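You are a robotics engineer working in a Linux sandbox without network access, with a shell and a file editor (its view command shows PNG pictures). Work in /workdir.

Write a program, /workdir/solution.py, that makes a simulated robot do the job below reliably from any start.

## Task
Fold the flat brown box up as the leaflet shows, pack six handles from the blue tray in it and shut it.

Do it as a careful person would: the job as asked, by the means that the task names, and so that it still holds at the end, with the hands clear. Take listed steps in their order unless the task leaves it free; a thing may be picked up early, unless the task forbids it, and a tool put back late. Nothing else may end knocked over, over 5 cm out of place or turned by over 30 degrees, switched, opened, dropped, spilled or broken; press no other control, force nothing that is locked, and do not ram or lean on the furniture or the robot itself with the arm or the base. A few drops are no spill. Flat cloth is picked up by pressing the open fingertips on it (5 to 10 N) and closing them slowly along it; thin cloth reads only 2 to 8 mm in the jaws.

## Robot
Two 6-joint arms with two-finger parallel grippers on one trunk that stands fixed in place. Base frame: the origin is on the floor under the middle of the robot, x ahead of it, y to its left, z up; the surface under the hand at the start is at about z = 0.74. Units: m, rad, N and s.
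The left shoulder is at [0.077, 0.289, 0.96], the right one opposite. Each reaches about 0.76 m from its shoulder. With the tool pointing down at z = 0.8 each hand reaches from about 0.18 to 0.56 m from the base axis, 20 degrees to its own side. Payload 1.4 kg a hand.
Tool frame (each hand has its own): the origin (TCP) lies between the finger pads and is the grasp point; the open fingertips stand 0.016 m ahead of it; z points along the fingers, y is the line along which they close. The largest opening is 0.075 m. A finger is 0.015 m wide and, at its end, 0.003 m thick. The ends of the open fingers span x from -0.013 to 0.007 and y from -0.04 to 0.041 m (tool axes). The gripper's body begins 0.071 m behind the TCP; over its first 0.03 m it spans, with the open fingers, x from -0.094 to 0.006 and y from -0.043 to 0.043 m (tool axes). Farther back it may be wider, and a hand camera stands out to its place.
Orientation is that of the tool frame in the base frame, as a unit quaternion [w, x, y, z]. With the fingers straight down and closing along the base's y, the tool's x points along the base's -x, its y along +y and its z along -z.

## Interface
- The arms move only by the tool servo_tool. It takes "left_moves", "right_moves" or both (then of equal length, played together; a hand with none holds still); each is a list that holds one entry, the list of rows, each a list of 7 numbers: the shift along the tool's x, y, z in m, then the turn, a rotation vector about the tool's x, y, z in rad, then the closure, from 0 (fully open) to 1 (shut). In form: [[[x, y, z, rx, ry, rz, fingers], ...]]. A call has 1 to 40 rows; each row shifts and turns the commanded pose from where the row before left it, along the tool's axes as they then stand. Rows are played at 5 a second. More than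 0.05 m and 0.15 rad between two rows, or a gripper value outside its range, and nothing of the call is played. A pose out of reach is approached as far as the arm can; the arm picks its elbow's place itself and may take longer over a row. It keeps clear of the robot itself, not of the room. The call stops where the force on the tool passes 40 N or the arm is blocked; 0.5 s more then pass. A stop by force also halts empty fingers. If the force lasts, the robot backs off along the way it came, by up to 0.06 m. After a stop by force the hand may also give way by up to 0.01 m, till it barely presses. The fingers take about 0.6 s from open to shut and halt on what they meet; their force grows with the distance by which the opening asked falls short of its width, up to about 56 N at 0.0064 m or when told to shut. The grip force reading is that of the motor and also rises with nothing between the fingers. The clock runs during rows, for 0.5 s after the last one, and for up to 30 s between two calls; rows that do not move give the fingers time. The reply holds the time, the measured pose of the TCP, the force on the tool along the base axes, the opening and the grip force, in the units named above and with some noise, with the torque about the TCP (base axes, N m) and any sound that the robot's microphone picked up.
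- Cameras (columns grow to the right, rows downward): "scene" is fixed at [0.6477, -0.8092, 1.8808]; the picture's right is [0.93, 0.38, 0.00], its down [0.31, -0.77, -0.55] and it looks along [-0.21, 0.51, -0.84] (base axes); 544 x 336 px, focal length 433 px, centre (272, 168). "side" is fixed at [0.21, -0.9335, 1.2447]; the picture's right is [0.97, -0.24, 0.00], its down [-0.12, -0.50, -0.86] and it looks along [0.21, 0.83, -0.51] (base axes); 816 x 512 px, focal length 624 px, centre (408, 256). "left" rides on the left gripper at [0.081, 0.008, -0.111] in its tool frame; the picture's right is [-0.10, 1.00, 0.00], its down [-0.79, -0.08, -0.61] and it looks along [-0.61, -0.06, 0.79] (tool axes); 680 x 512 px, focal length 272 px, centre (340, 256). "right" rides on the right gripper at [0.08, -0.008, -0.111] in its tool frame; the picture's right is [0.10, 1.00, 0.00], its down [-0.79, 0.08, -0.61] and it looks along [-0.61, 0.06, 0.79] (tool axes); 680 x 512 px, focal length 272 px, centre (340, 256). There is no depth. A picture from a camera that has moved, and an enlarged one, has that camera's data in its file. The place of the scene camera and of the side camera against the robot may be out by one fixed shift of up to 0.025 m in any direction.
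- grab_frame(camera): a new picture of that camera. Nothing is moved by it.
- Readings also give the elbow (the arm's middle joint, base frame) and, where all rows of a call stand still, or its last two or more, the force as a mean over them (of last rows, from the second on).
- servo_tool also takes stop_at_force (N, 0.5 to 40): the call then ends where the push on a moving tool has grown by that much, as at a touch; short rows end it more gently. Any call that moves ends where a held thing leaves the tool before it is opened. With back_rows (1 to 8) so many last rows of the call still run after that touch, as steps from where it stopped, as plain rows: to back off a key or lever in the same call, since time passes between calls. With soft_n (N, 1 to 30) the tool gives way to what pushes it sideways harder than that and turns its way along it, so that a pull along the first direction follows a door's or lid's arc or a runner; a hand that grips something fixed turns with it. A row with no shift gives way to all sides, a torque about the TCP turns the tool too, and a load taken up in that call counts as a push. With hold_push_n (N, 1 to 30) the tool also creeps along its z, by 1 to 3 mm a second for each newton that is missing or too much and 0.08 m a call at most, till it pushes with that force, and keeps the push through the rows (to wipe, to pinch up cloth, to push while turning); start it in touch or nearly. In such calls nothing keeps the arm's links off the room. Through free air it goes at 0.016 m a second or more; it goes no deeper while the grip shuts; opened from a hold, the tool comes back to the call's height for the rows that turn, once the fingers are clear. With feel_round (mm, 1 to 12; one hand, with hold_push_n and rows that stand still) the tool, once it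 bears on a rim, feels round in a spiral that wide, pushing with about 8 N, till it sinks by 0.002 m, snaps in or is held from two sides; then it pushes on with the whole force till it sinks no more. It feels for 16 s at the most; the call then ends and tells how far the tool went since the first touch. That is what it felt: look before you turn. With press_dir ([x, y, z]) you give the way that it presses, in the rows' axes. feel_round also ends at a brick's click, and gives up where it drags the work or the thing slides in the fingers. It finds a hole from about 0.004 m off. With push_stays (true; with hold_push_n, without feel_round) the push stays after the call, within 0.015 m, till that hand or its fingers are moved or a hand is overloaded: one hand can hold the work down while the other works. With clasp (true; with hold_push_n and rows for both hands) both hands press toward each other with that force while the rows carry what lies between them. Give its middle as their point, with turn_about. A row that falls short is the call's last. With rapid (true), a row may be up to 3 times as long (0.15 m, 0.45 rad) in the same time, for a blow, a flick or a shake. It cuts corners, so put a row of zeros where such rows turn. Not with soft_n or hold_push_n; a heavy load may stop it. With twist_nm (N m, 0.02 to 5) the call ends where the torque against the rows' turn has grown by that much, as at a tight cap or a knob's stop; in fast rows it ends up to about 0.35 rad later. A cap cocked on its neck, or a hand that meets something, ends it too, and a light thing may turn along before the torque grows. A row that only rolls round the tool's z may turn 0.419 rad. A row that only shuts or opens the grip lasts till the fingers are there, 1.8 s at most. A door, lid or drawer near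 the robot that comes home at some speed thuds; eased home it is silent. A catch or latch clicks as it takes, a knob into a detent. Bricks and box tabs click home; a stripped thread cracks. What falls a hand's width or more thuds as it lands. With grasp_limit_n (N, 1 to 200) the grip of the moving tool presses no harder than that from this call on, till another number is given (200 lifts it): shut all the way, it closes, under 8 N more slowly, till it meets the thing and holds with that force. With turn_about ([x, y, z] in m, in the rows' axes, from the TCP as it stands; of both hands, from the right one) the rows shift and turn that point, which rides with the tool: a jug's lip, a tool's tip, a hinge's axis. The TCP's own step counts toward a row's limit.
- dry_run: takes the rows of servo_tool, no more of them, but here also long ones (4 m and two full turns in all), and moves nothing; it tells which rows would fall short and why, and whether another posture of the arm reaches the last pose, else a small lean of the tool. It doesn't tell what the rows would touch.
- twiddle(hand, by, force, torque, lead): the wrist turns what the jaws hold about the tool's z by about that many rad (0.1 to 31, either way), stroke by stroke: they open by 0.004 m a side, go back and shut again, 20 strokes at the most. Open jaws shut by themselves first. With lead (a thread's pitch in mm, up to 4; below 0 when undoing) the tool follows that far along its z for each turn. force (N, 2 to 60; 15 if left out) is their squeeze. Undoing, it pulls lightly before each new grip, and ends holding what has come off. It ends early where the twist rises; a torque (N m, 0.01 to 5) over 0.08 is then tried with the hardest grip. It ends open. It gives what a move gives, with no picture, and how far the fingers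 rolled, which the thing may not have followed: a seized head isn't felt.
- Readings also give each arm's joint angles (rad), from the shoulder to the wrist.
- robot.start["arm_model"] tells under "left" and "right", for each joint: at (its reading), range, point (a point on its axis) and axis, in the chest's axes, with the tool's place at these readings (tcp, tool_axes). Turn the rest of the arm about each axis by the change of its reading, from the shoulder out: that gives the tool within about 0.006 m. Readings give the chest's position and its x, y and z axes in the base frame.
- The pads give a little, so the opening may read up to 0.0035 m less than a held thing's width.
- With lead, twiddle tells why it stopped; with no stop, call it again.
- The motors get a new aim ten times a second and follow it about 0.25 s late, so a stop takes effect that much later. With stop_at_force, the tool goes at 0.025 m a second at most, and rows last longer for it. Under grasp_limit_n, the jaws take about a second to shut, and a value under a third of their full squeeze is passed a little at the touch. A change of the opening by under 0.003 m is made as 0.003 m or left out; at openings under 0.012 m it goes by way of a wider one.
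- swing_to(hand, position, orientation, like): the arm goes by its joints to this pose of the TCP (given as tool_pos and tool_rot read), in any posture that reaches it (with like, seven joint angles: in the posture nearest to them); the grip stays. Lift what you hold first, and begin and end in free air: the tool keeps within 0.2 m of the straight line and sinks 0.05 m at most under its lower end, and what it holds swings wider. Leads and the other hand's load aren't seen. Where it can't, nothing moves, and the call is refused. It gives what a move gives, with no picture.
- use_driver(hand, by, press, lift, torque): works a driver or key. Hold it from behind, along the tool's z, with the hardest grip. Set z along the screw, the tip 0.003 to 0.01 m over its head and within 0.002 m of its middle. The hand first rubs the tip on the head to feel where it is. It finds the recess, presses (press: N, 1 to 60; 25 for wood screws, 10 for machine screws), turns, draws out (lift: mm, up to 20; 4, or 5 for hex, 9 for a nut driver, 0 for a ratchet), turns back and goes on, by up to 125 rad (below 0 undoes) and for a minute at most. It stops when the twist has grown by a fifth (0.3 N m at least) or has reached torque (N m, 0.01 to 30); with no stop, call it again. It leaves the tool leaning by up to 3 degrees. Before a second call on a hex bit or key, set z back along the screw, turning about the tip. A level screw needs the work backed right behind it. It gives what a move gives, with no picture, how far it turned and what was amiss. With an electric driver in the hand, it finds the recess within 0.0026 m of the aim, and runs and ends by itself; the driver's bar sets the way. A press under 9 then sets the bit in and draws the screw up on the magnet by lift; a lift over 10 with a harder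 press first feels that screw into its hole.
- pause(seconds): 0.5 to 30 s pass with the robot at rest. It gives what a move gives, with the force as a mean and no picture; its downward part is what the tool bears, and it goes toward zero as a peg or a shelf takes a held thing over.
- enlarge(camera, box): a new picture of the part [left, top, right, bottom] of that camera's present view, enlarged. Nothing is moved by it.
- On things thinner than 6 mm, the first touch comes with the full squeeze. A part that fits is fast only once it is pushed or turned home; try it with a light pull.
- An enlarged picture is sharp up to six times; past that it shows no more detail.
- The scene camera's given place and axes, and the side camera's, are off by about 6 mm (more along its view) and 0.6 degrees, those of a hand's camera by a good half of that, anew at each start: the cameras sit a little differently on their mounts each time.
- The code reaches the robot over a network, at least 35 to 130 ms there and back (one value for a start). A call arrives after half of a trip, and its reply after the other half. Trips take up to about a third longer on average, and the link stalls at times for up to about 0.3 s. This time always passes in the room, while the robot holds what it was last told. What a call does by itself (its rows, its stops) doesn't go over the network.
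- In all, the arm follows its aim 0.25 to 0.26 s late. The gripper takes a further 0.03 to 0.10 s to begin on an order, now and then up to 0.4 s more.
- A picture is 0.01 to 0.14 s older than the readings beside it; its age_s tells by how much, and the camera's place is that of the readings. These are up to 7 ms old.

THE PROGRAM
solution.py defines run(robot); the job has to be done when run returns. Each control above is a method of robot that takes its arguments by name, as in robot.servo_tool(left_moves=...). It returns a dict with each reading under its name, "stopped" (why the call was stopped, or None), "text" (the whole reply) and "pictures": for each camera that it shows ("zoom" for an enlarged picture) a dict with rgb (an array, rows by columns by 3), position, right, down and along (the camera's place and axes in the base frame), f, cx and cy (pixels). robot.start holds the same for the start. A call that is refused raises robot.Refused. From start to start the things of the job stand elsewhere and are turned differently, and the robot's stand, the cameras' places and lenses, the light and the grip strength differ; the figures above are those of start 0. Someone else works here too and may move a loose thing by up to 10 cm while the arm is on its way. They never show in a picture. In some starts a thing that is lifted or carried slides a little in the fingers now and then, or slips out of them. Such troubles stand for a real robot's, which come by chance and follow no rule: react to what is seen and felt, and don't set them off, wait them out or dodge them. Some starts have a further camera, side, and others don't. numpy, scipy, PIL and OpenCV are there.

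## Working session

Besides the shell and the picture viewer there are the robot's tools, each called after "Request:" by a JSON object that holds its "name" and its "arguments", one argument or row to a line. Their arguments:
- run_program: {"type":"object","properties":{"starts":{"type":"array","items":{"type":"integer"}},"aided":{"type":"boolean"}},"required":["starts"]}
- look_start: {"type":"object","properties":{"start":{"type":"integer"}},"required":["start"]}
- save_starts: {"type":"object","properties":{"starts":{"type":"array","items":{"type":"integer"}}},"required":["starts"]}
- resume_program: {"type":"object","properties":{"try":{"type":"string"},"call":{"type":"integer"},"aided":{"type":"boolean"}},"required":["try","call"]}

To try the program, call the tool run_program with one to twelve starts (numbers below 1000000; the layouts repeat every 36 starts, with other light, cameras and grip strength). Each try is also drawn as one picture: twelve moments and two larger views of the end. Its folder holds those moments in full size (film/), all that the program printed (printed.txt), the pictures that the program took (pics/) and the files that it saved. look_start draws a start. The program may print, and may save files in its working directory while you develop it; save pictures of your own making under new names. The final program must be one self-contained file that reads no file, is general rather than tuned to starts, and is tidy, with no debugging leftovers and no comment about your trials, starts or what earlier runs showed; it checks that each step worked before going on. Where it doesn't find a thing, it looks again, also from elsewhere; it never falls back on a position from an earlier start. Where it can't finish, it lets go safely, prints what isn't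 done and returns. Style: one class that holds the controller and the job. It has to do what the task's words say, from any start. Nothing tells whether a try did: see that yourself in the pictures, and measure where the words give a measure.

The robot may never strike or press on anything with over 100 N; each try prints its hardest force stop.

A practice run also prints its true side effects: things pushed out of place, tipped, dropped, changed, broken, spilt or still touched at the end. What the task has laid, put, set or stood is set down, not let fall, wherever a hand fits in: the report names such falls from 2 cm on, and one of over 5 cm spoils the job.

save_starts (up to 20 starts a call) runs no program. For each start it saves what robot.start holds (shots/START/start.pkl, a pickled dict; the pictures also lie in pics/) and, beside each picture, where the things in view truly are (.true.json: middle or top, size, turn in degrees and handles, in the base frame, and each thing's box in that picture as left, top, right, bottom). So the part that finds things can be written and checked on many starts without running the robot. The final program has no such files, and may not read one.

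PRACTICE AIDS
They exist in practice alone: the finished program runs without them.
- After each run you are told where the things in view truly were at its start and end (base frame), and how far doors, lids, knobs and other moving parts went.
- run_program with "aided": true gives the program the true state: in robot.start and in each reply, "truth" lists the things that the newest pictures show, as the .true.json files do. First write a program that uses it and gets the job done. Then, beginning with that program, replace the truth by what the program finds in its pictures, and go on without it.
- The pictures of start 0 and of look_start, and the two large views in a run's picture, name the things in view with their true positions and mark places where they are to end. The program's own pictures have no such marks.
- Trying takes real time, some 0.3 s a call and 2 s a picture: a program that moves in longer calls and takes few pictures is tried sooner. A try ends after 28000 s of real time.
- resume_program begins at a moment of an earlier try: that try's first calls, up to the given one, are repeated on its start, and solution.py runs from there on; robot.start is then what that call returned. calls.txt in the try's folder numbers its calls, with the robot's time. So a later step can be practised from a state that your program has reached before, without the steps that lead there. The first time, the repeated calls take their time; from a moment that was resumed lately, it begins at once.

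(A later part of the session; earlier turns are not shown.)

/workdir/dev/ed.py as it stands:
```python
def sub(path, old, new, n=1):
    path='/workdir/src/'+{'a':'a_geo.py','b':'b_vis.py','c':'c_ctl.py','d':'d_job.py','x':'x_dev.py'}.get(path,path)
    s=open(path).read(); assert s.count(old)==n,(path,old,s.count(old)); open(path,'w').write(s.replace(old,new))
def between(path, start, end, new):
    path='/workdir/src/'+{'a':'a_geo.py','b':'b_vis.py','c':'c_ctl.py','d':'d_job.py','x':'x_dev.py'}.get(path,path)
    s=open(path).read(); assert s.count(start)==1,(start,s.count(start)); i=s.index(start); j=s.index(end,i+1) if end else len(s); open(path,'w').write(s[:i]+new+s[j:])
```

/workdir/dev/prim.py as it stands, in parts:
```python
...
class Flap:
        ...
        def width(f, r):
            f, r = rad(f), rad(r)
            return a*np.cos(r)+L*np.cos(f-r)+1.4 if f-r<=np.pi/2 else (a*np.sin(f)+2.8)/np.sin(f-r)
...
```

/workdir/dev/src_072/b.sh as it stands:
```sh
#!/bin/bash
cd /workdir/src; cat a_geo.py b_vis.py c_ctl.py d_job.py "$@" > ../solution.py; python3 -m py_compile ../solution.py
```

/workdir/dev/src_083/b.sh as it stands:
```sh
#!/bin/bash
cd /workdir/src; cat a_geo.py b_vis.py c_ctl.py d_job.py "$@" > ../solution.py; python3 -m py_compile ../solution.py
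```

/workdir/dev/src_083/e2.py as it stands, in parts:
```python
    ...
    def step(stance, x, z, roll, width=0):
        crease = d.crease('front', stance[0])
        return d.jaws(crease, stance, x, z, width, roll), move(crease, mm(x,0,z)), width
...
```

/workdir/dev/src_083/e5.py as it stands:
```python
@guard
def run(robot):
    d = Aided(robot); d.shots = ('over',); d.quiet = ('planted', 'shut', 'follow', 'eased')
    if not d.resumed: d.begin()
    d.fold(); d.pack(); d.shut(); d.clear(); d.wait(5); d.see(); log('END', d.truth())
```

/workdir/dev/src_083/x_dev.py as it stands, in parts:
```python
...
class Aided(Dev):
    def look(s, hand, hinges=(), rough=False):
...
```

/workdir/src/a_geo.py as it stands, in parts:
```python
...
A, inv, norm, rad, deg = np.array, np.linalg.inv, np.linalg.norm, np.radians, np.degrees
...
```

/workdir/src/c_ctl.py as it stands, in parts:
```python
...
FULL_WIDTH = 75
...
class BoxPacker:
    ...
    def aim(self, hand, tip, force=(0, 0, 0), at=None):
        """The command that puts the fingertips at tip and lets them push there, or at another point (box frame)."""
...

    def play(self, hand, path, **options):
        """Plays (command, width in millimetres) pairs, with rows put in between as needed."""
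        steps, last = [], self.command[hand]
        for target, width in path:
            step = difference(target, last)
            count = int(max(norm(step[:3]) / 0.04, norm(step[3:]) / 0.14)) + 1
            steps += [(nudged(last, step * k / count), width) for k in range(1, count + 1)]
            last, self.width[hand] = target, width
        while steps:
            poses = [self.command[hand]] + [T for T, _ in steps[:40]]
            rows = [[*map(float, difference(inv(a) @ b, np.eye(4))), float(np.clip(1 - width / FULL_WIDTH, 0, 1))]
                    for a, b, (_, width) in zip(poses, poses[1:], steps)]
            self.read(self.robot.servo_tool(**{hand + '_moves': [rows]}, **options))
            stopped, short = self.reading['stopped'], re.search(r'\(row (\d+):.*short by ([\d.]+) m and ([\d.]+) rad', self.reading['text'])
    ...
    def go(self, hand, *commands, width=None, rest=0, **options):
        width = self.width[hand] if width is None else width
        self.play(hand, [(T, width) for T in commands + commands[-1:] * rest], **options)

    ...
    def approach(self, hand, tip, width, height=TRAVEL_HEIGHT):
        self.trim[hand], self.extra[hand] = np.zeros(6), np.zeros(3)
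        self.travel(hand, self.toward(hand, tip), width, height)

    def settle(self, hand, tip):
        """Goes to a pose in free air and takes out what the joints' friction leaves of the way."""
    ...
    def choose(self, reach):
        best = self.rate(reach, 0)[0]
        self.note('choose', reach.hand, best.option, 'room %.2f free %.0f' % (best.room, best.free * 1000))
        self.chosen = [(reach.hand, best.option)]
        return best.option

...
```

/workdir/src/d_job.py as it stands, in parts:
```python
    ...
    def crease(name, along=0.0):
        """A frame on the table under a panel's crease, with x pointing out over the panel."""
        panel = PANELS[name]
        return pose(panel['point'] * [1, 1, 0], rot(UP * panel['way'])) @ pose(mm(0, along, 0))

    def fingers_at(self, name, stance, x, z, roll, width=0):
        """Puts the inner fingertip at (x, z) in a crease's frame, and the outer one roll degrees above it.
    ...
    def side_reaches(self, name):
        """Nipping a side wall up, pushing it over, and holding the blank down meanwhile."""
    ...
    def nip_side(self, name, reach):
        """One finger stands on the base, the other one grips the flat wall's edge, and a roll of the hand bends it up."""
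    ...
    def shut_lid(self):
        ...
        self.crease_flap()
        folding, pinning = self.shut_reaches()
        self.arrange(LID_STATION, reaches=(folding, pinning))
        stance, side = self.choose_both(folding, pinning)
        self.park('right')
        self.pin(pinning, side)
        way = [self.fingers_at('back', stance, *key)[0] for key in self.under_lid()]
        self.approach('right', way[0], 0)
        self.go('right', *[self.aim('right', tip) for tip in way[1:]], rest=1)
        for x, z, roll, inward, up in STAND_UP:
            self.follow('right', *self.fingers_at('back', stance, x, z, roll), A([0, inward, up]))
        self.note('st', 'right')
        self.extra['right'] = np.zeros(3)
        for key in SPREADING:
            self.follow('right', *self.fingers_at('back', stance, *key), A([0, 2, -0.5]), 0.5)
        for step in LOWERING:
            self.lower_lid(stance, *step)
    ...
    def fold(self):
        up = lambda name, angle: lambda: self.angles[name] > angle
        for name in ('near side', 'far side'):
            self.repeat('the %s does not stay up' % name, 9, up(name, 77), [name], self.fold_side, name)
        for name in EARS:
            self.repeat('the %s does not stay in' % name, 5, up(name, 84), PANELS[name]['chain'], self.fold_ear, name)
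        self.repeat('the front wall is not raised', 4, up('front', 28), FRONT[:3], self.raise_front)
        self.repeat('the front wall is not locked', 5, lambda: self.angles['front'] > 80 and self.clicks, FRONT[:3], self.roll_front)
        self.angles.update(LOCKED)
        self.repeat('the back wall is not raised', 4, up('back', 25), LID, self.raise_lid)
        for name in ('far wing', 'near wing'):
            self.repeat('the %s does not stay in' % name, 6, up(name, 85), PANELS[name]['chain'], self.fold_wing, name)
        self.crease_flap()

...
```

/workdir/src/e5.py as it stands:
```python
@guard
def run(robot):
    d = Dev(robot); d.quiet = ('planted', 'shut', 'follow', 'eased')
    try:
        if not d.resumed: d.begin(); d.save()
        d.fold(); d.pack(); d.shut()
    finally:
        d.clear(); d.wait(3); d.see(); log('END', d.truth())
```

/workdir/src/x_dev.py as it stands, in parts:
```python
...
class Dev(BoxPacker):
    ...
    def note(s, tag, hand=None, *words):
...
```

Request:
{"name": "resume_program", "arguments": {
  "try": "096_start4",
  "call": 90,
  "aided": true
}}

```text
start 4: the program ran to its end; ended at 202 s after 19 calls; force stops 0; side effects: none; picture: runs/111_start4/film.png
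truly, at the start (base frame, m): flat brown box middle [0.368, -0.062, 0.741], turned 162.0 degrees; handle middle [0.391, 0.211, 0.757], turned -92.0 degrees; flat brown box inside top [0.367, -0.064, 0.743], turned 162.0 degrees; handle middle [0.56, 0.222, 0.757], turned -88.0 degrees; handle middle [0.475, 0.216, 0.757], turned -81.0 degrees; handle middle [0.471, 0.288, 0.757], turned -89.0 degrees; handle middle [0.386, 0.283, 0.757], turned -82.0 degrees; handle middle [0.556, 0.293, 0.757], turned -78.0 degrees; flat brown box right side middle [0.263, -0.028, 0.741], turned to 0.0 degrees (shut 90.0, open 0.0); flat brown box right back ear middle [0.232, -0.123, 0.741], turned to 0.0 degrees (shut 90.0, open 0.0); flat brown box right front ear middle [0.294, 0.069, 0.741], turned to -0.0 degrees (shut 90.0, open 0.0); blue tray middle [0.473, 0.252, 0.746], turned -86.0 degrees; flat brown box back wall middle [0.337, -0.158, 0.741], turned to -0.0 degrees (shut 90.0, open 0.0); flat brown box front wall middle [0.399, 0.034, 0.741], turned to -0.0 degrees (shut 90.0, open 0.0); flat brown box wall top middle [0.407, 0.06, 0.741], turned to -0.0 degrees (shut 90.0, open 0.0); flat brown box inner wall middle [0.416, 0.086, 0.741], turned to 0.0 degrees (shut 90.0, open 0.0)
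truly, at the end (base frame, m): flat brown box middle [0.386, -0.191, 0.741], turned -175.0 degrees; handle middle [0.391, 0.211, 0.757], turned -92.0 degrees; flat brown box inside top [0.386, -0.192, 0.743], turned -175.0 degrees; handle middle [0.56, 0.222, 0.757], turned -88.0 degrees; handle middle [0.475, 0.216, 0.757], turned -81.0 degrees; handle middle [0.471, 0.288, 0.757], turned -89.0 degrees; handle middle [0.386, 0.283, 0.757], turned -82.0 degrees; handle middle [0.556, 0.293, 0.757], turned -78.0 degrees; flat brown box left side middle [0.496, -0.181, 0.742], turned to 2.0 degrees (shut 90.0, open 0.0); flat brown box front wall middle [0.377, -0.09, 0.742], turned to 0.0 degrees (shut 90.0, open 0.0); flat brown box back wall middle [0.395, -0.291, 0.742], turned to 0.0 degrees (shut 90.0, open 0.0); flat brown box left front ear middle [0.487, -0.079, 0.742], turned to 0.1 degrees (shut 90.0, open 0.0); flat brown box left back ear middle [0.505, -0.281, 0.743], turned to 0.4 degrees (shut 90.0, open 0.0); flat brown box right side middle [0.296, -0.198, 0.765], turned to 81.4 degrees (shut 90.0, open 0.0); flat brown box wall top middle [0.375, -0.063, 0.742], turned to 0.0 degrees (shut 90.0, open 0.0); flat brown box inner wall middle [0.373, -0.036, 0.742], turned to -0.0 degrees (shut 90.0, open 0.0)
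truly, parts that move: flat brown box right side turns from 90 (shut) to 0 (open) degrees: 0 at the start, 0 to 81.6 on the way, 81.4 at the end; flat brown box right back ear turns from 90 (shut) to 0 (open) degrees: 0 at the start, 0 to 0 on the way, 0 at the end; flat brown box right front ear turns from 90 (shut) to 0 (open) degrees: -0 at the start, -0 to -0 on the way, -0 at the end; flat brown box back wall turns from 90 (shut) to 0 (open) degrees: -0 at the start, -0 to 0.1 on the way, 0 at the end; flat brown box front wall turns from 90 (shut) to 0 (open) degrees: -0 at the start, -0 to -0 on the way, 0 at the end; flat brown box wall top turns from 90 (shut) to 0 (open) degrees: -0 at the start, -0 to -0 on the way, 0 at the end; flat brown box inner wall turns from 90 (shut) to 0 (open) degrees: 0 at the start, 0 to 0 on the way, -0 at the end; flat brown box left side turns from 90 (shut) to 0 (open) degrees: 0.1 at the start, 0.1 to 17.4 on the way, 2 at the end
```

Request:
{"name": "resume_program", "arguments": {
  "try": "096_start10",
  "call": 88,
  "aided": true
}}

```text
start 10: the program ran to its end; ended at 193 s after 18 calls; force stops 0; side effects: none; picture: runs/112_start10/film.png
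truly, at the start (base frame, m): flat brown box middle [0.405, -0.232, 0.741], turned 171.0 degrees; handle middle [0.522, 0.062, 0.757], turned 88.0 degrees; flat brown box inside top [0.405, -0.234, 0.743], turned 171.0 degrees; handle middle [0.606, 0.052, 0.757], turned 77.0 degrees; handle middle [0.429, 0.0, 0.757], turned 91.0 degrees; handle middle [0.437, 0.072, 0.757], turned 81.0 degrees; handle middle [0.598, -0.019, 0.757], turned 87.0 degrees; handle middle [0.513, -0.01, 0.757], turned 80.0 degrees; flat brown box right front ear middle [0.311, -0.115, 0.741], turned to -0.0 degrees (shut 90.0, open 0.0); flat brown box right side middle [0.296, -0.216, 0.741], turned to 0.0 degrees (shut 90.0, open 0.0); flat brown box inner wall middle [0.428, -0.079, 0.741], turned to 0.0 degrees (shut 90.0, open 0.0); blue tray middle [0.517, 0.026, 0.746], turned 83.0 degrees; flat brown box front wall middle [0.42, -0.133, 0.741], turned to -0.0 degrees (shut 90.0, open 0.0); flat brown box wall top middle [0.424, -0.106, 0.741], turned to -0.0 degrees (shut 90.0, open 0.0); flat brown box right back ear middle [0.281, -0.315, 0.741], turned to 0.0 degrees (shut 90.0, open 0.0); flat brown box back wall middle [0.39, -0.332, 0.741], turned to -0.0 degrees (shut 90.0, open 0.0)
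truly, at the end (base frame, m): flat brown box middle [0.361, -0.241, 0.741], turned -175.0 degrees; handle middle [0.522, 0.062, 0.757], turned 88.0 degrees; flat brown box inside top [0.361, -0.243, 0.743], turned -175.0 degrees; handle middle [0.606, 0.052, 0.757], turned 77.0 degrees; handle middle [0.429, 0.0, 0.757], turned 91.0 degrees; handle middle [0.437, 0.072, 0.757], turned 81.0 degrees; handle middle [0.598, -0.019, 0.757], turned 87.0 degrees; handle middle [0.513, -0.01, 0.757], turned 80.0 degrees; flat brown box left side middle [0.471, -0.232, 0.742], turned to 1.9 degrees (shut 90.0, open 0.0); flat brown box front wall middle [0.353, -0.14, 0.742], turned to 0.1 degrees (shut 90.0, open 0.0); flat brown box left front ear middle [0.463, -0.13, 0.743], turned to 0.5 degrees (shut 90.0, open 0.0); flat brown box back wall middle [0.369, -0.341, 0.742], turned to 0.0 degrees (shut 90.0, open 0.0); flat brown box left back ear middle [0.479, -0.332, 0.742], turned to 0.1 degrees (shut 90.0, open 0.0); flat brown box right side middle [0.271, -0.248, 0.765], turned to 81.3 degrees (shut 90.0, open 0.0); flat brown box wall top middle [0.351, -0.113, 0.742], turned to 0.0 degrees (shut 90.0, open 0.0); flat brown box inner wall middle [0.348, -0.086, 0.742], turned to -0.0 degrees (shut 90.0, open 0.0)
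truly, parts that move: flat brown box right front ear turns from 90 (shut) to 0 (open) degrees: -0 at the start, -0 to -0 on the way, -0 at the end; flat brown box right side turns from 90 (shut) to 0 (open) degrees: 0 at the start, 0 to 81.4 on the way, 81.3 at the end; flat brown box inner wall turns from 90 (shut) to 0 (open) degrees: 0 at the start, 0 to 0 on the way, -0 at the end; flat brown box front wall turns from 90 (shut) to 0 (open) degrees: -0 at the start, -0 to 0.2 on the way, 0.1 at the end; flat brown box wall top turns from 90 (shut) to 0 (open) degrees: -0 at the start, -0 to -0 on the way, 0 at the end; flat brown box right back ear turns from 90 (shut) to 0 (open) degrees: 0 at the start, 0 to 0 on the way, 0 at the end; flat brown box back wall turns from 90 (shut) to 0 (open) degrees: -0 at the start, -0 to 0.1 on the way, 0 at the end; flat brown box left side turns from 90 (shut) to 0 (open) degrees: 0.1 at the start, 0.1 to 16.6 on the way, 1.9 at the end
```

```bash
cd /workdir; for r in 111 112; do for f in runs/${r}_*/log.txt; do echo $f; cat $f | cut -c1-200; done; done
```

```text
runs/111_start4/log.txt
   choose right (0, 1, 0) room 0.38 free 47
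   roll -3.47 lean 0.08 z 8.6 tq [-0.02  0.04 -0.01] gap 74.6 hover
   roll -3.65 lean -0.53 z -4.6 tq [ 0.08 -0.72 -0.07] gap 74.3 0.8
st      r #98 far side [68 -2 -3|133 -1 -7] F 1 0 19 gap 66.0 g 10 box 390 -190 5 t0 ns=82
   roll -3.49 lean -0.54 z -4.6 tq [-0.04  0.37  0.08] gap 66.0
st      r #100 [68 -1 -3|134 -0 -3] F 3 0 18 gap 65.8 g 15 box 390 -190 5 t0 fs=5
st      r #102 [67 0 -3|133 1 1] F 4 -0 18 gap 65.5 g 14 box 390 -190 5 t0 fs=9
st      r #104 [67 0 -2|131 1 4] F 3 -0 18 gap 65.2 g 15 box 390 -190 5 t0 fs=13
st      r #106 [69 -1 -3|130 -0 7] F 3 1 18 gap 61.7 g 11 box 390 -190 5 t0 fs=17
off     r #109 nipped [14 1 46|87 1 62] F 2 -0 -1 gap 74.6 g 0 box 386 -191 5 t0 fs=2
runs/112_start10/log.txt
   choose right (0, 1, 0) room 0.49 free 47
   roll -3.08 lean -0.05 z 12.1 tq [0.02 0.03 0.  ] gap 75.0 hover
   roll -3.36 lean -0.59 z -2.4 tq [ 0.03 -0.75 -0.07] gap 74.9 0.8
st      r #95 far side [70 -2 -0|135 -2 -4] F 4 0 18 gap 65.0 g 15 box 365 -240 4 t0 ns=81
   roll -3.03 lean -0.61 z -2.1 tq [0.05 0.6  0.07] gap 65.0
st      r #97 [70 -2 -1|134 -2 0] F 2 -1 19 gap 64.8 g 14 box 365 -240 4 t0 fs=5
st      r #99 [69 -2 -0|134 -2 3] F 3 0 18 gap 64.8 g 13 box 365 -240 4 t0 fs=9
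st      r #101 [69 -2 -0|132 -2 6] F 3 -1 19 gap 64.2 g 14 box 365 -240 4 t0 fs=13
st      r #103 [73 -3 -0|130 -3 9] F 2 1 15 gap 58.3 g 8 box 365 -240 4 t0 fs=17
off     r #106 nipped [17 1 49|90 1 65] F 2 -0 -1 gap 75.0 g 0 box 361 -241 5 t0 fs=2
```

```bash
cd /workdir; python3 - <<'EOF'
import sys; sys.path.insert(0,'/workdir/dev')
from ed import *
between('d','    def nip_side(self, name, reach):','        aslant = self','''    def nip_side(self, name, reach):
        """One finger stands on the base, the other one grips the flat wall's edge, and a roll of the hand bends it up."""
        def press(width, roll, force=19.5):
            tip, at, _ = self.fingers_at(name, stance, -20, 2.8, roll, width)
            push = self.crease(name)[:3, :3] @ [far * max(roll, 0) / 200 - 0.07, 0, -1]
            return self.aim('right', tip, push * force, at + (tip[:3, 3] - at) * 0.7 * (roll < 0))

        stance, far = self.choose(reach), 'far' in name
        level = -3.3 if far else -2.2  # the pressing arm bends, which lifts the finger that is farther from the robot
        hover = lambda z: self.fingers_at(name, stance, -20, z, level, FULL_WIDTH)[0]
        self.approach('right', hover(40), FULL_WIDTH)
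        self.look('right')
        self.settle('right', hover(12))
        self.go('right', *[self.aim('right', hover(z)) for z in (9, 6, 3, 0, -3, -5)],
                *[press(FULL_WIDTH, level, force) for force in (7, 13, 19.5)], rest=1)
        self.note('planted', 'right', name)
        self.go('right', press(68, level), width=60 - 6 * far, rest=1, grasp_limit_n=17 - 3 * far)
        self.note('shut', 'right', name)
        self.play('right', [(press(68 - roll / 8, roll), self.width['right']) for roll in (5, 12, 19, 25, 29)]
                  + [(press(70, roll, force), 70) for roll, force in ((26, 17), (14, 12), (6, 6))])
''')
EOF
cat > src/e16.py <<'EOF'
@guard
def run(robot):
    d = Dev(robot)
    d.nip_side('far side', d.side_reaches('far side')[0])
EOF
bash src/b.sh x_dev.py e16.py
```

```text
(no output)
```

Request:
{"name": "resume_program", "arguments": {
  "try": "096_start4",
  "call": 90,
  "aided": true
}}

```text
start 4: the program ran to its end; ended at 199 s after 9 calls; force stops 0; side effects: none; picture: runs/113_start4/film.png
truly, at the start (base frame, m): flat brown box middle [0.368, -0.062, 0.741], turned 162.0 degrees; handle middle [0.391, 0.211, 0.757], turned -92.0 degrees; flat brown box inside top [0.367, -0.064, 0.743], turned 162.0 degrees; handle middle [0.56, 0.222, 0.757], turned -88.0 degrees; handle middle [0.475, 0.216, 0.757], turned -81.0 degrees; handle middle [0.471, 0.288, 0.757], turned -89.0 degrees; handle middle [0.386, 0.283, 0.757], turned -82.0 degrees; handle middle [0.556, 0.293, 0.757], turned -78.0 degrees; flat brown box right side middle [0.263, -0.028, 0.741], turned to 0.0 degrees (shut 90.0, open 0.0); flat brown box right back ear middle [0.232, -0.123, 0.741], turned to 0.0 degrees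 (shut 90.0, open 0.0); flat brown box right front ear middle [0.294, 0.069, 0.741], turned to -0.0 degrees (shut 90.0, open 0.0); blue tray middle [0.473, 0.252, 0.746], turned -86.0 degrees; flat brown box back wall middle [0.337, -0.158, 0.741], turned to -0.0 degrees (shut 90.0, open 0.0); flat brown box front wall middle [0.399, 0.034, 0.741], turned to -0.0 degrees (shut 90.0, open 0.0); flat brown box wall top middle [0.407, 0.06, 0.741], turned to -0.0 degrees (shut 90.0, open 0.0); flat brown box inner wall middle [0.416, 0.086, 0.741], turned to 0.0 degrees (shut 90.0, open 0.0)
truly, at the end (base frame, m): flat brown box middle [0.388, -0.19, 0.741], turned -175.0 degrees; handle middle [0.391, 0.211, 0.757], turned -92.0 degrees; flat brown box inside top [0.388, -0.192, 0.743], turned -175.0 degrees; handle middle [0.56, 0.222, 0.757], turned -88.0 degrees; handle middle [0.475, 0.216, 0.757], turned -81.0 degrees; handle middle [0.471, 0.288, 0.757], turned -89.0 degrees; handle middle [0.386, 0.283, 0.757], turned -82.0 degrees; handle middle [0.556, 0.293, 0.757], turned -78.0 degrees; flat brown box left side middle [0.498, -0.181, 0.747], turned to 13.9 degrees (shut 90.0, open 0.0); flat brown box front wall middle [0.38, -0.09, 0.742], turned to 0.0 degrees (shut 90.0, open 0.0); flat brown box back wall middle [0.397, -0.29, 0.742], turned to 0.0 degrees (shut 90.0, open 0.0); flat brown box left front ear middle [0.489, -0.079, 0.747], turned to 0.1 degrees (shut 90.0, open 0.0); flat brown box left back ear middle [0.506, -0.281, 0.747], turned to 0.4 degrees (shut 90.0, open 0.0); flat brown box right side middle [0.299, -0.198, 0.765], turned to 81.5 degrees (shut 90.0, open 0.0); flat brown box wall top middle [0.378, -0.062, 0.742], turned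 to 0.0 degrees (shut 90.0, open 0.0); flat brown box inner wall middle [0.375, -0.036, 0.742], turned to 0.0 degrees (shut 90.0, open 0.0)
truly, parts that move: flat brown box right side turns from 90 (shut) to 0 (open) degrees: 0 at the start, 0 to 81.6 on the way, 81.5 at the end; flat brown box right back ear turns from 90 (shut) to 0 (open) degrees: 0 at the start, 0 to 0 on the way, 0 at the end; flat brown box right front ear turns from 90 (shut) to 0 (open) degrees: -0 at the start, -0 to -0 on the way, -0 at the end; flat brown box back wall turns from 90 (shut) to 0 (open) degrees: -0 at the start, -0 to 0.1 on the way, 0 at the end; flat brown box front wall turns from 90 (shut) to 0 (open) degrees: -0 at the start, -0 to -0 on the way, 0 at the end; flat brown box wall top turns from 90 (shut) to 0 (open) degrees: -0 at the start, -0 to -0 on the way, 0 at the end; flat brown box inner wall turns from 90 (shut) to 0 (open) degrees: 0 at the start, 0 to 0 on the way, 0 at the end; flat brown box left side turns from 90 (shut) to 0 (open) degrees: 0.1 at the start, 0.1 to 13.9 on the way, 13.9 at the end
```

Request:
{"name": "resume_program", "arguments": {
  "try": "096_start10",
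  "call": 88,
  "aided": true
}}

```text
start 10: the program ran to its end; ended at 189 s after 9 calls; force stops 0; side effects: none; picture: runs/114_start10/film.png
truly, at the start (base frame, m): flat brown box middle [0.405, -0.232, 0.741], turned 171.0 degrees; handle middle [0.522, 0.062, 0.757], turned 88.0 degrees; flat brown box inside top [0.405, -0.234, 0.743], turned 171.0 degrees; handle middle [0.606, 0.052, 0.757], turned 77.0 degrees; handle middle [0.429, 0.0, 0.757], turned 91.0 degrees; handle middle [0.437, 0.072, 0.757], turned 81.0 degrees; handle middle [0.598, -0.019, 0.757], turned 87.0 degrees; handle middle [0.513, -0.01, 0.757], turned 80.0 degrees; flat brown box right front ear middle [0.311, -0.115, 0.741], turned to -0.0 degrees (shut 90.0, open 0.0); flat brown box right side middle [0.296, -0.216, 0.741], turned to 0.0 degrees (shut 90.0, open 0.0); flat brown box inner wall middle [0.428, -0.079, 0.741], turned to 0.0 degrees (shut 90.0, open 0.0); blue tray middle [0.517, 0.026, 0.746], turned 83.0 degrees; flat brown box front wall middle [0.42, -0.133, 0.741], turned to -0.0 degrees (shut 90.0, open 0.0); flat brown box wall top middle [0.424, -0.106, 0.741], turned to -0.0 degrees (shut 90.0, open 0.0); flat brown box right back ear middle [0.281, -0.315, 0.741], turned to 0.0 degrees (shut 90.0, open 0.0); flat brown box back wall middle [0.39, -0.332, 0.741], turned to -0.0 degrees (shut 90.0, open 0.0)
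truly, at the end (base frame, m): flat brown box middle [0.364, -0.24, 0.741], turned -176.0 degrees; handle middle [0.522, 0.062, 0.757], turned 88.0 degrees; flat brown box inside top [0.364, -0.242, 0.743], turned -176.0 degrees; handle middle [0.606, 0.052, 0.757], turned 77.0 degrees; handle middle [0.429, 0.0, 0.757], turned 91.0 degrees; handle middle [0.437, 0.072, 0.757], turned 81.0 degrees; handle middle [0.598, -0.019, 0.757], turned 87.0 degrees; handle middle [0.513, -0.01, 0.757], turned 80.0 degrees; flat brown box left side middle [0.474, -0.232, 0.744], turned to 6.0 degrees (shut 90.0, open 0.0); flat brown box front wall middle [0.356, -0.14, 0.742], turned to 0.2 degrees (shut 90.0, open 0.0); flat brown box back wall middle [0.371, -0.341, 0.742], turned to 0.1 degrees (shut 90.0, open 0.0); flat brown box left front ear middle [0.466, -0.13, 0.744], turned to 0.5 degrees (shut 90.0, open 0.0); flat brown box left back ear middle [0.481, -0.332, 0.744], turned to 0.1 degrees (shut 90.0, open 0.0); flat brown box right side middle [0.274, -0.247, 0.765], turned to 81.3 degrees (shut 90.0, open 0.0); flat brown box wall top middle [0.354, -0.113, 0.742], turned to 0.0 degrees (shut 90.0, open 0.0); flat brown box inner wall middle [0.352, -0.086, 0.742], turned to -0.0 degrees (shut 90.0, open 0.0)
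truly, parts that move: flat brown box right front ear turns from 90 (shut) to 0 (open) degrees: -0 at the start, -0 to -0 on the way, -0 at the end; flat brown box right side turns from 90 (shut) to 0 (open) degrees: 0 at the start, 0 to 81.4 on the way, 81.3 at the end; flat brown box inner wall turns from 90 (shut) to 0 (open) degrees: 0 at the start, 0 to 0 on the way, -0 at the end; flat brown box front wall turns from 90 (shut) to 0 (open) degrees: -0 at the start, -0 to 0.2 on the way, 0.2 at the end; flat brown box wall top turns from 90 (shut) to 0 (open) degrees: -0 at the start, -0 to -0 on the way, 0 at the end; flat brown box right back ear turns from 90 (shut) to 0 (open) degrees: 0 at the start, 0 to 0 on the way, 0 at the end; flat brown box back wall turns from 90 (shut) to 0 (open) degrees: -0 at the start, -0 to 0.1 on the way, 0.1 at the end; flat brown box left side turns from 90 (shut) to 0 (open) degrees: 0.1 at the start, 0.1 to 6 on the way, 6 at the end
```

```bash
cd /workdir; for r in 113 114; do for f in runs/${r}_*/log.txt; do echo $f; cat $f | cut -c1-200; done; done
```

```text
runs/113_start4/log.txt
   choose right (0, 1, 0) room 0.38 free 47
planted r #95 far side [66 -1 -2|140 -0 -7] F 0 -0 18 gap 74.4 g 0 
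shut    r #96 far side [66 0 -2|133 1 -6] F 4 0 19 gap 66.2 g 14 
off     r #99 nipped [14 0 46|87 0 62] F 1 -1 0 gap 75.0 g 0 box 388 -190 5 t0 fs=14 ns=82
runs/114_start10/log.txt
   choose right (0, 1, 0) room 0.49 free 47
planted r #93 far side [66 -2 -0|140 -2 -4] F 1 -1 20 gap 74.7 g 0 
shut    r #94 far side [66 -3 -0|133 -3 -4] F 2 -1 18 gap 66.7 g 14 
off     r #97 nipped [12 -0 47|85 1 63] F 2 -0 -1 gap 74.7 g 0 box 364 -240 4 t0 fs=6 ns=81
```

```bash
cd /workdir; python3 - <<'EOF'
import sys; sys.path.insert(0,'/workdir/dev')
from ed import *
sub('c','def play(self, hand, path, **options):','def play(self, hand, path, stride=0.04, **options):')
sub('c','norm(step[:3]) / 0.04, norm(step[3:]) / 0.14)','norm(step[:3]) / stride, norm(step[3:]) / 0.14)')
sub('d',"for tip in way[1:]], rest=1)","for tip in way[1:]], rest=1, stride=0.012)")
sub('d',"'the %s does not stay up' % name, 9,","'the %s does not stay up' % name, 12,")
EOF
bash src/b.sh x_dev.py e5.py; (OMP_NUM_THREADS=1 timeout 500 python3 dev/mock.py "[3,10]" 2>&1 | tail -60 | cut -c1-170)
```

```text
3 [ 418. -295.    0.]
   fold_side far side arrange [ 418. -295.    0.] [ 400. -260.    4.]
   raise_front  arrange [ 400. -260.    4.] [ 370. -270.    4.]
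   roll_front  arrange [ 370. -270.    4.] [ 360. -200.  -20.]
   raise_lid  arrange [ 358. -207.  -20.] [ 380. -170.  -26.]
   fold_wing far wing right (((107, -200), -1, 30), 0, 151) room 0.07 free -5 apart 45 share 1.00
   fold_wing near wing arrange [ 380. -170.  -26.] [ 420. -170.  -12.]
   fold_wing near wing right (((-107, -200), -1, 30), 0, 151) room 0.21 free -5 apart 23 share 1.00
   fold_flap  arrange [ 420. -170.  -12.] [ 380. -170.  -26.]
   [ 0.383  0.153  0.757 -1.466] (37, -40) (np.float64(-0.14795447364600756), 'left', (np.float64(-1.4660765716752369), 0, 43), 43)
   calls 515 rows 3657 pics 121 147 s
10 [ 405. -232.   -9.]
   fold_side far side arrange [ 405. -232.   -9.] [ 390. -250.    4.]
   roll_front  arrange [ 390. -250.    4.] [ 380. -190.  -26.]
   raise_lid  arrange [ 377. -197.  -26.] [ 390. -150.  -26.]
   fold_wing far wing right (((107, -200), -1, 30), 0, 151) room 0.13 free -5 apart 36 share 1.00
   fold_wing near wing arrange [ 390. -150.  -26.] [ 440. -150.  -12.]
   fold_wing near wing right (((-107, -200), -1, 30), 0, 151) room 0.17 free -5 apart 23 share 1.00
   fold_flap  arrange [ 440. -150.  -12.] [ 390. -150.  -26.]
   [ 0.522  0.062  0.757 -0.035] (37, -40) (np.float64(0.17706508933531562), 'left', (np.float64(-0.03490658503988659), 0, 35), 35)
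   calls 502 rows 3417 pics 119 158 s
```

```bash
cd /workdir; cat src/a_geo.py
```

```text
"""Folds a flat mailer box, packs the six handles from the blue tray into it and shuts it.

Lengths are in metres and hinge angles in degrees, except where a name or a docstring says millimetres.
The box frame has its origin on the table under the middle of the base, u toward the side wall that is
farther from the robot, v toward the front wall and z up.
"""
import collections
import itertools
import re

import cv2
import numpy as np
from scipy.ndimage import map_coordinates
from scipy.spatial.distance import cdist
from scipy.spatial.transform import Rotation

A, inv, norm, rad, deg = np.array, np.linalg.inv, np.linalg.norm, np.radians, np.degrees
TABLE = 0.74
UP = A([0, 0, 1.0])
NEXT, LAST = A([1, 2, 0]), A([2, 0, 1])


# ---------------------------------------------------------------- geometry

def mm(*values):
    return A(values, float) / 1000


def unit(vector):
    return A(vector, float) / norm(vector)


def cross(a, b):
    a, b = np.asarray(a), np.asarray(b)
    return a.take(NEXT, -1) * b.take(LAST, -1) - a.take(LAST, -1) * b.take(NEXT, -1)


def rot(vector):
    return cv2.Rodrigues(A(vector, float))[0]


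def rotvec(R):
    return Rotation.from_matrix(R).as_rotvec()


def pose(point=(0, 0, 0), R=np.eye(3)):
    T = np.eye(4)
    T[:3, :3], T[:3, 3] = R, point
    return T


def move(T, points):
    return A(points) @ T[:3, :3].T + T[:3, 3]


def turn_about(point, vector):
    R = rot(vector)
    return pose(point - R @ point, R)


def axes(z, x):
    z = unit(z)
    x = unit(A(x, float) - np.dot(x, z) * z)
    return np.c_[x, cross(z, x), z]


def raised(T, millimetres):
    return pose(UP * millimetres / 1000) @ T


def difference(T, T0):
    """The shift and the turn that lead from T0 to T, in the axes that both are given in."""
    return np.r_[T[:3, 3] - T0[:3, 3], rotvec(T[:3, :3] @ T0[:3, :3].T)]


def nudged(T, change):
    return pose(T[:3, 3] + change[:3], rot(change[3:]) @ T[:3, :3])


def place_pose(place):
    return pose([place[0], place[1], TABLE], rot(UP * place[2]))


# ---------------------------------------------------------------- the arms

HANDS = ('left', 'right')
SHOULDER = {'left': A([0.06, 0.3, 0.96]), 'right': A([0.06, -0.3, 0.96])}
UPPER_ARM, FOREARM, FOREARM_BEND = 0.264, 0.2523, 0.2405
WRIST_RANGE = A([1.536, 1.536, 2.059])
LEAST_SLACK = 0.016  # nearer to full stretch, the readings no longer tell where the hand is
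STIFFNESS = A([80, 80, 80, 10, 10, 10.0])
MOST_GIVE = (0.1, 0.26)  # a command that lies much farther from the tool (m, rad) counts as a blocked arm
TIP = pose([0, 0, 0.016])
PLATE_CORNER, POST = A([0.178, 0.46, 0.873]), A([0.057, 0.3, 0.972, 0.084])


def forward(hand, q):
    """The TCP's pose for the six joint angles."""
    out, across = A([np.cos(q[0]), np.sin(q[0]), 0]), A([-np.sin(q[0]), np.cos(q[0]), 0])
    way = lambda pitch: np.sin(pitch) * out + np.cos(pitch) * UP
    link = way(q[1] + q[2] + q[3])
    wrist = SHOULDER[hand] + 0.02 * out + UPPER_ARM * way(q[1]) + FOREARM * way(q[1] + q[2] - FOREARM_BEND) + 0.074 * link
    z = np.cos(q[4]) * link + np.sin(q[4]) * across
    x = rot(z * q[5]) @ cross(across, link)
    return pose(wrist + 0.1665 * z + 0.044 * x, np.c_[x, cross(z, x), z])


def joint_angles(hand, T, offsets=0):
    """The joint angles for one or many poses of the TCP, the room left to the limits and the slack in the arm."""
    x, z = T[..., :3, 0], T[..., :3, 2]
    wrist = T[..., :3, 3] - 0.1665 * z - 0.044 * x - SHOULDER[hand]
    heading = np.arctan2(wrist[..., 1], wrist[..., 0])
    out = np.stack([np.cos(heading), np.sin(heading), 0 * heading], -1)
    dot = lambda a, b: np.sum(a * b, -1)
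    pitch = np.arctan2(dot(z, out), z[..., 2]) % (2 * np.pi)
    ahead, above = dot(wrist, out) - 0.02 - 0.074 * np.sin(pitch), wrist[..., 2] - 0.074 * np.cos(pitch)
    span = np.hypot(ahead, above)
    bend = np.arccos(np.clip((span ** 2 - UPPER_ARM ** 2 - FOREARM ** 2) / (2 * UPPER_ARM * FOREARM), -1, 1))
    lift = np.arctan2(ahead, above) - np.arctan2(FOREARM * np.sin(bend), UPPER_ARM + FOREARM * np.cos(bend))
    level = np.cos(pitch)[..., None] * out - np.sin(pitch)[..., None] * UP
    q = np.stack([heading, lift, bend + FOREARM_BEND, pitch - lift - bend - FOREARM_BEND,
                  np.arcsin(np.clip(dot(z, cross(UP, out)), -1, 1)), np.arctan2(dot(cross(level, x), z), dot(level, x))], -1) - offsets
    slack = UPPER_ARM + FOREARM - span
    return q, np.minimum.reduce([(WRIST_RANGE - abs(q[..., 3:])).min(-1), 3.05 - q[..., 2], 8 * slack - 0.03]), slack


def posture(hand, T):
    """The joint angles for a pose of the TCP, with the joints' places and the Jacobian there."""
    q, room, slack = joint_angles(hand, T)
    out, across = A([np.cos(q[0]), np.sin(q[0]), 0]), A([-np.sin(q[0]), np.cos(q[0]), 0])
    way = lambda pitch: np.sin(pitch) * out + np.cos(pitch) * UP
    shoulder, link = SHOULDER[hand] + 0.02 * out, way(q[1:4].sum())
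    wrist = move(T, [-0.044, 0, -0.1665])
    joints = A([SHOULDER[hand], shoulder, shoulder + UPPER_ARM * way(q[1]), wrist - 0.074 * link, wrist, wrist])
    shafts = A([UP, across, across, across, cross(link, across), T[:3, 2]])
    return dict(q=q, J=np.c_[cross(shafts, T[:3, 3] - joints), shafts].T, joints=joints, room=float(room), slack=slack)


def eased(hand, T, slack=LEAST_SLACK, room=0.07):
    """The pose, leant about the TCP as far as the arm needs to reach it."""
    for _ in range(40):
        arm = posture(hand, T)
        beyond = arm['q'][3:] - np.clip(arm['q'][3:], room - WRIST_RANGE, WRIST_RANGE - room)
        if arm['slack'] > slack and not beyond.any():
            break
        T = turn_about(T[:3, 3], -rad(1.5) * arm['J'][3:] @ np.r_[0, arm['slack'] <= slack, 0, np.sign(beyond)]) @ T
    return T


# An arm's errors: the offsets of its six joint readings, and a shift of the whole arm.
JOINT_OFFSET = rad([0, -1.7, 2.3, 0, 0, 0])
JOINT_SPREAD = rad([0.5, 0.5, 0.5, 2.5, 2.5, 2.5])
SAG, SAG_LEVER = A([0, 0.09, -0.03, 0.09, 0.09, 0]), A([0, 0.33, 0.2, 0.03, 0, 0])
FINGER_SET = pose(mm(-1.1, -0.3, 0.7))


def sag(T, J):
    """How far each joint bends under the hand's weight, beyond what is usual."""
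    weight = np.r_[-UP, cross(UP, T[:3, :3] @ [-0.04, 0, -0.1])]
    return SAG * (J.T @ weight - SAG_LEVER)


def true_tool(hand, reading, errors):
    """Where the TCP is when it is read at this pose."""
    arm = posture(hand, reading)
    return pose(errors[6:]) @ forward(hand, arm['q'] + errors[:6] + sag(reading, arm['J'])) @ FINGER_SET


HAND_BALLS = A([
    (0, 0, 8, 7), (-4, 0, -8, 11), (-14, 0, -2, 6), (-22, 0, -14, 8), (-8, 0, -28, 17), (-32, 0, -32, 11),
    (-12, 0, -50, 25), (-45, 0, -50, 22),
    (-78, 0, -52, 17), (-12, 25, -75, 20), (-12, -25, -75, 20), (-45, 25, -75, 20), (-45, -25, -75, 20),
    (-78, 25, -78, 20), (-78, -25, -78, 20), (-44, 0, -110, 34), (-44, 0, -145, 34), (-44, 0, -178, 34),
    (20, 0, -118, 10), (50, 0, -115, 10), (80, 0, -111, 20)]) / 1000
ARM_MARGIN = np.repeat(mm(-3, 4, -5, 12), (15, 3, 3, 13))[:, None] * [0, 0, 0, 1]
BODY_MARGIN = np.repeat(mm(-5, 2, -15, -9, -18, -5), (7, 8, 3, 2, 1, 3))[:, None] * [0, 0, 0, 1]


def arm_balls(hand, T):
    """Balls (x, y, z, radius) that cover the hand and its arm."""
    arm = posture(hand, T)
    _, shoulder, elbow, knuckle, wrist, _ = arm['joints']
    shaft, back = arm['J'][3:, 4], cross(unit(knuckle - elbow), arm['J'][3:, 3])
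    balls = [[*(wrist + 0.05 * shaft), 0.035], [*(knuckle + 0.045 * shaft + 0.02 * unit(wrist - knuckle)), 0.03],
             [*knuckle, 0.04]]
    balls += [[*(elbow + (knuckle - elbow) * t + back * 0.058 * (1 - t)), 0.035] for t in np.linspace(0, 0.85, 6)]
    balls += [[*(shoulder + (elbow - shoulder) * t), 0.042] for t in np.linspace(0.4, 1, 4)]
    return np.vstack([np.c_[move(T, HAND_BALLS[:, :3]), HAND_BALLS[:, 3]], balls])


def clearance(balls, others):
    balls, others = balls.reshape(-1, 4), others.reshape(-1, 4)
    return float(((cdist(balls[:, :3], others[:, :3]) - others[:, 3]).min(1, initial=1) - balls[:, 3]).min())


def arm_clearance(balls, others):
    """How far two arms stay from where the robot would stop them."""
    return clearance(balls + ARM_MARGIN, others + ARM_MARGIN)


def body_clearance(balls):
    """How far an arm stays from the plate and the post that it stands on."""
    hand = abs(balls[..., :24, :] + BODY_MARGIN)
    beyond = hand[..., :3] - PLATE_CORNER
    plate = norm(np.maximum(beyond, 0), axis=-1) + np.minimum(beyond.max(-1), 0) - hand[..., 3]
    post = np.hypot(norm(hand[..., :2] - POST[:2], axis=-1), np.maximum(hand[..., 2] - POST[2], 0)) - POST[3] - hand[..., 3]
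    return float(min(plate.min(), post.min()))


def give(arm, force, lever):
    """How far the joints' commands lead while the hand pushes at a lever from the TCP, and the share that is allowed."""
    lead = arm['J'].T @ np.r_[force, cross(lever, force)] / STIFFNESS
    way = arm['J'] @ lead
    share = 1 / max(1, norm(way[:3]) / MOST_GIVE[0], norm(way[3:]) / MOST_GIVE[1])
    return lead * share, share
```

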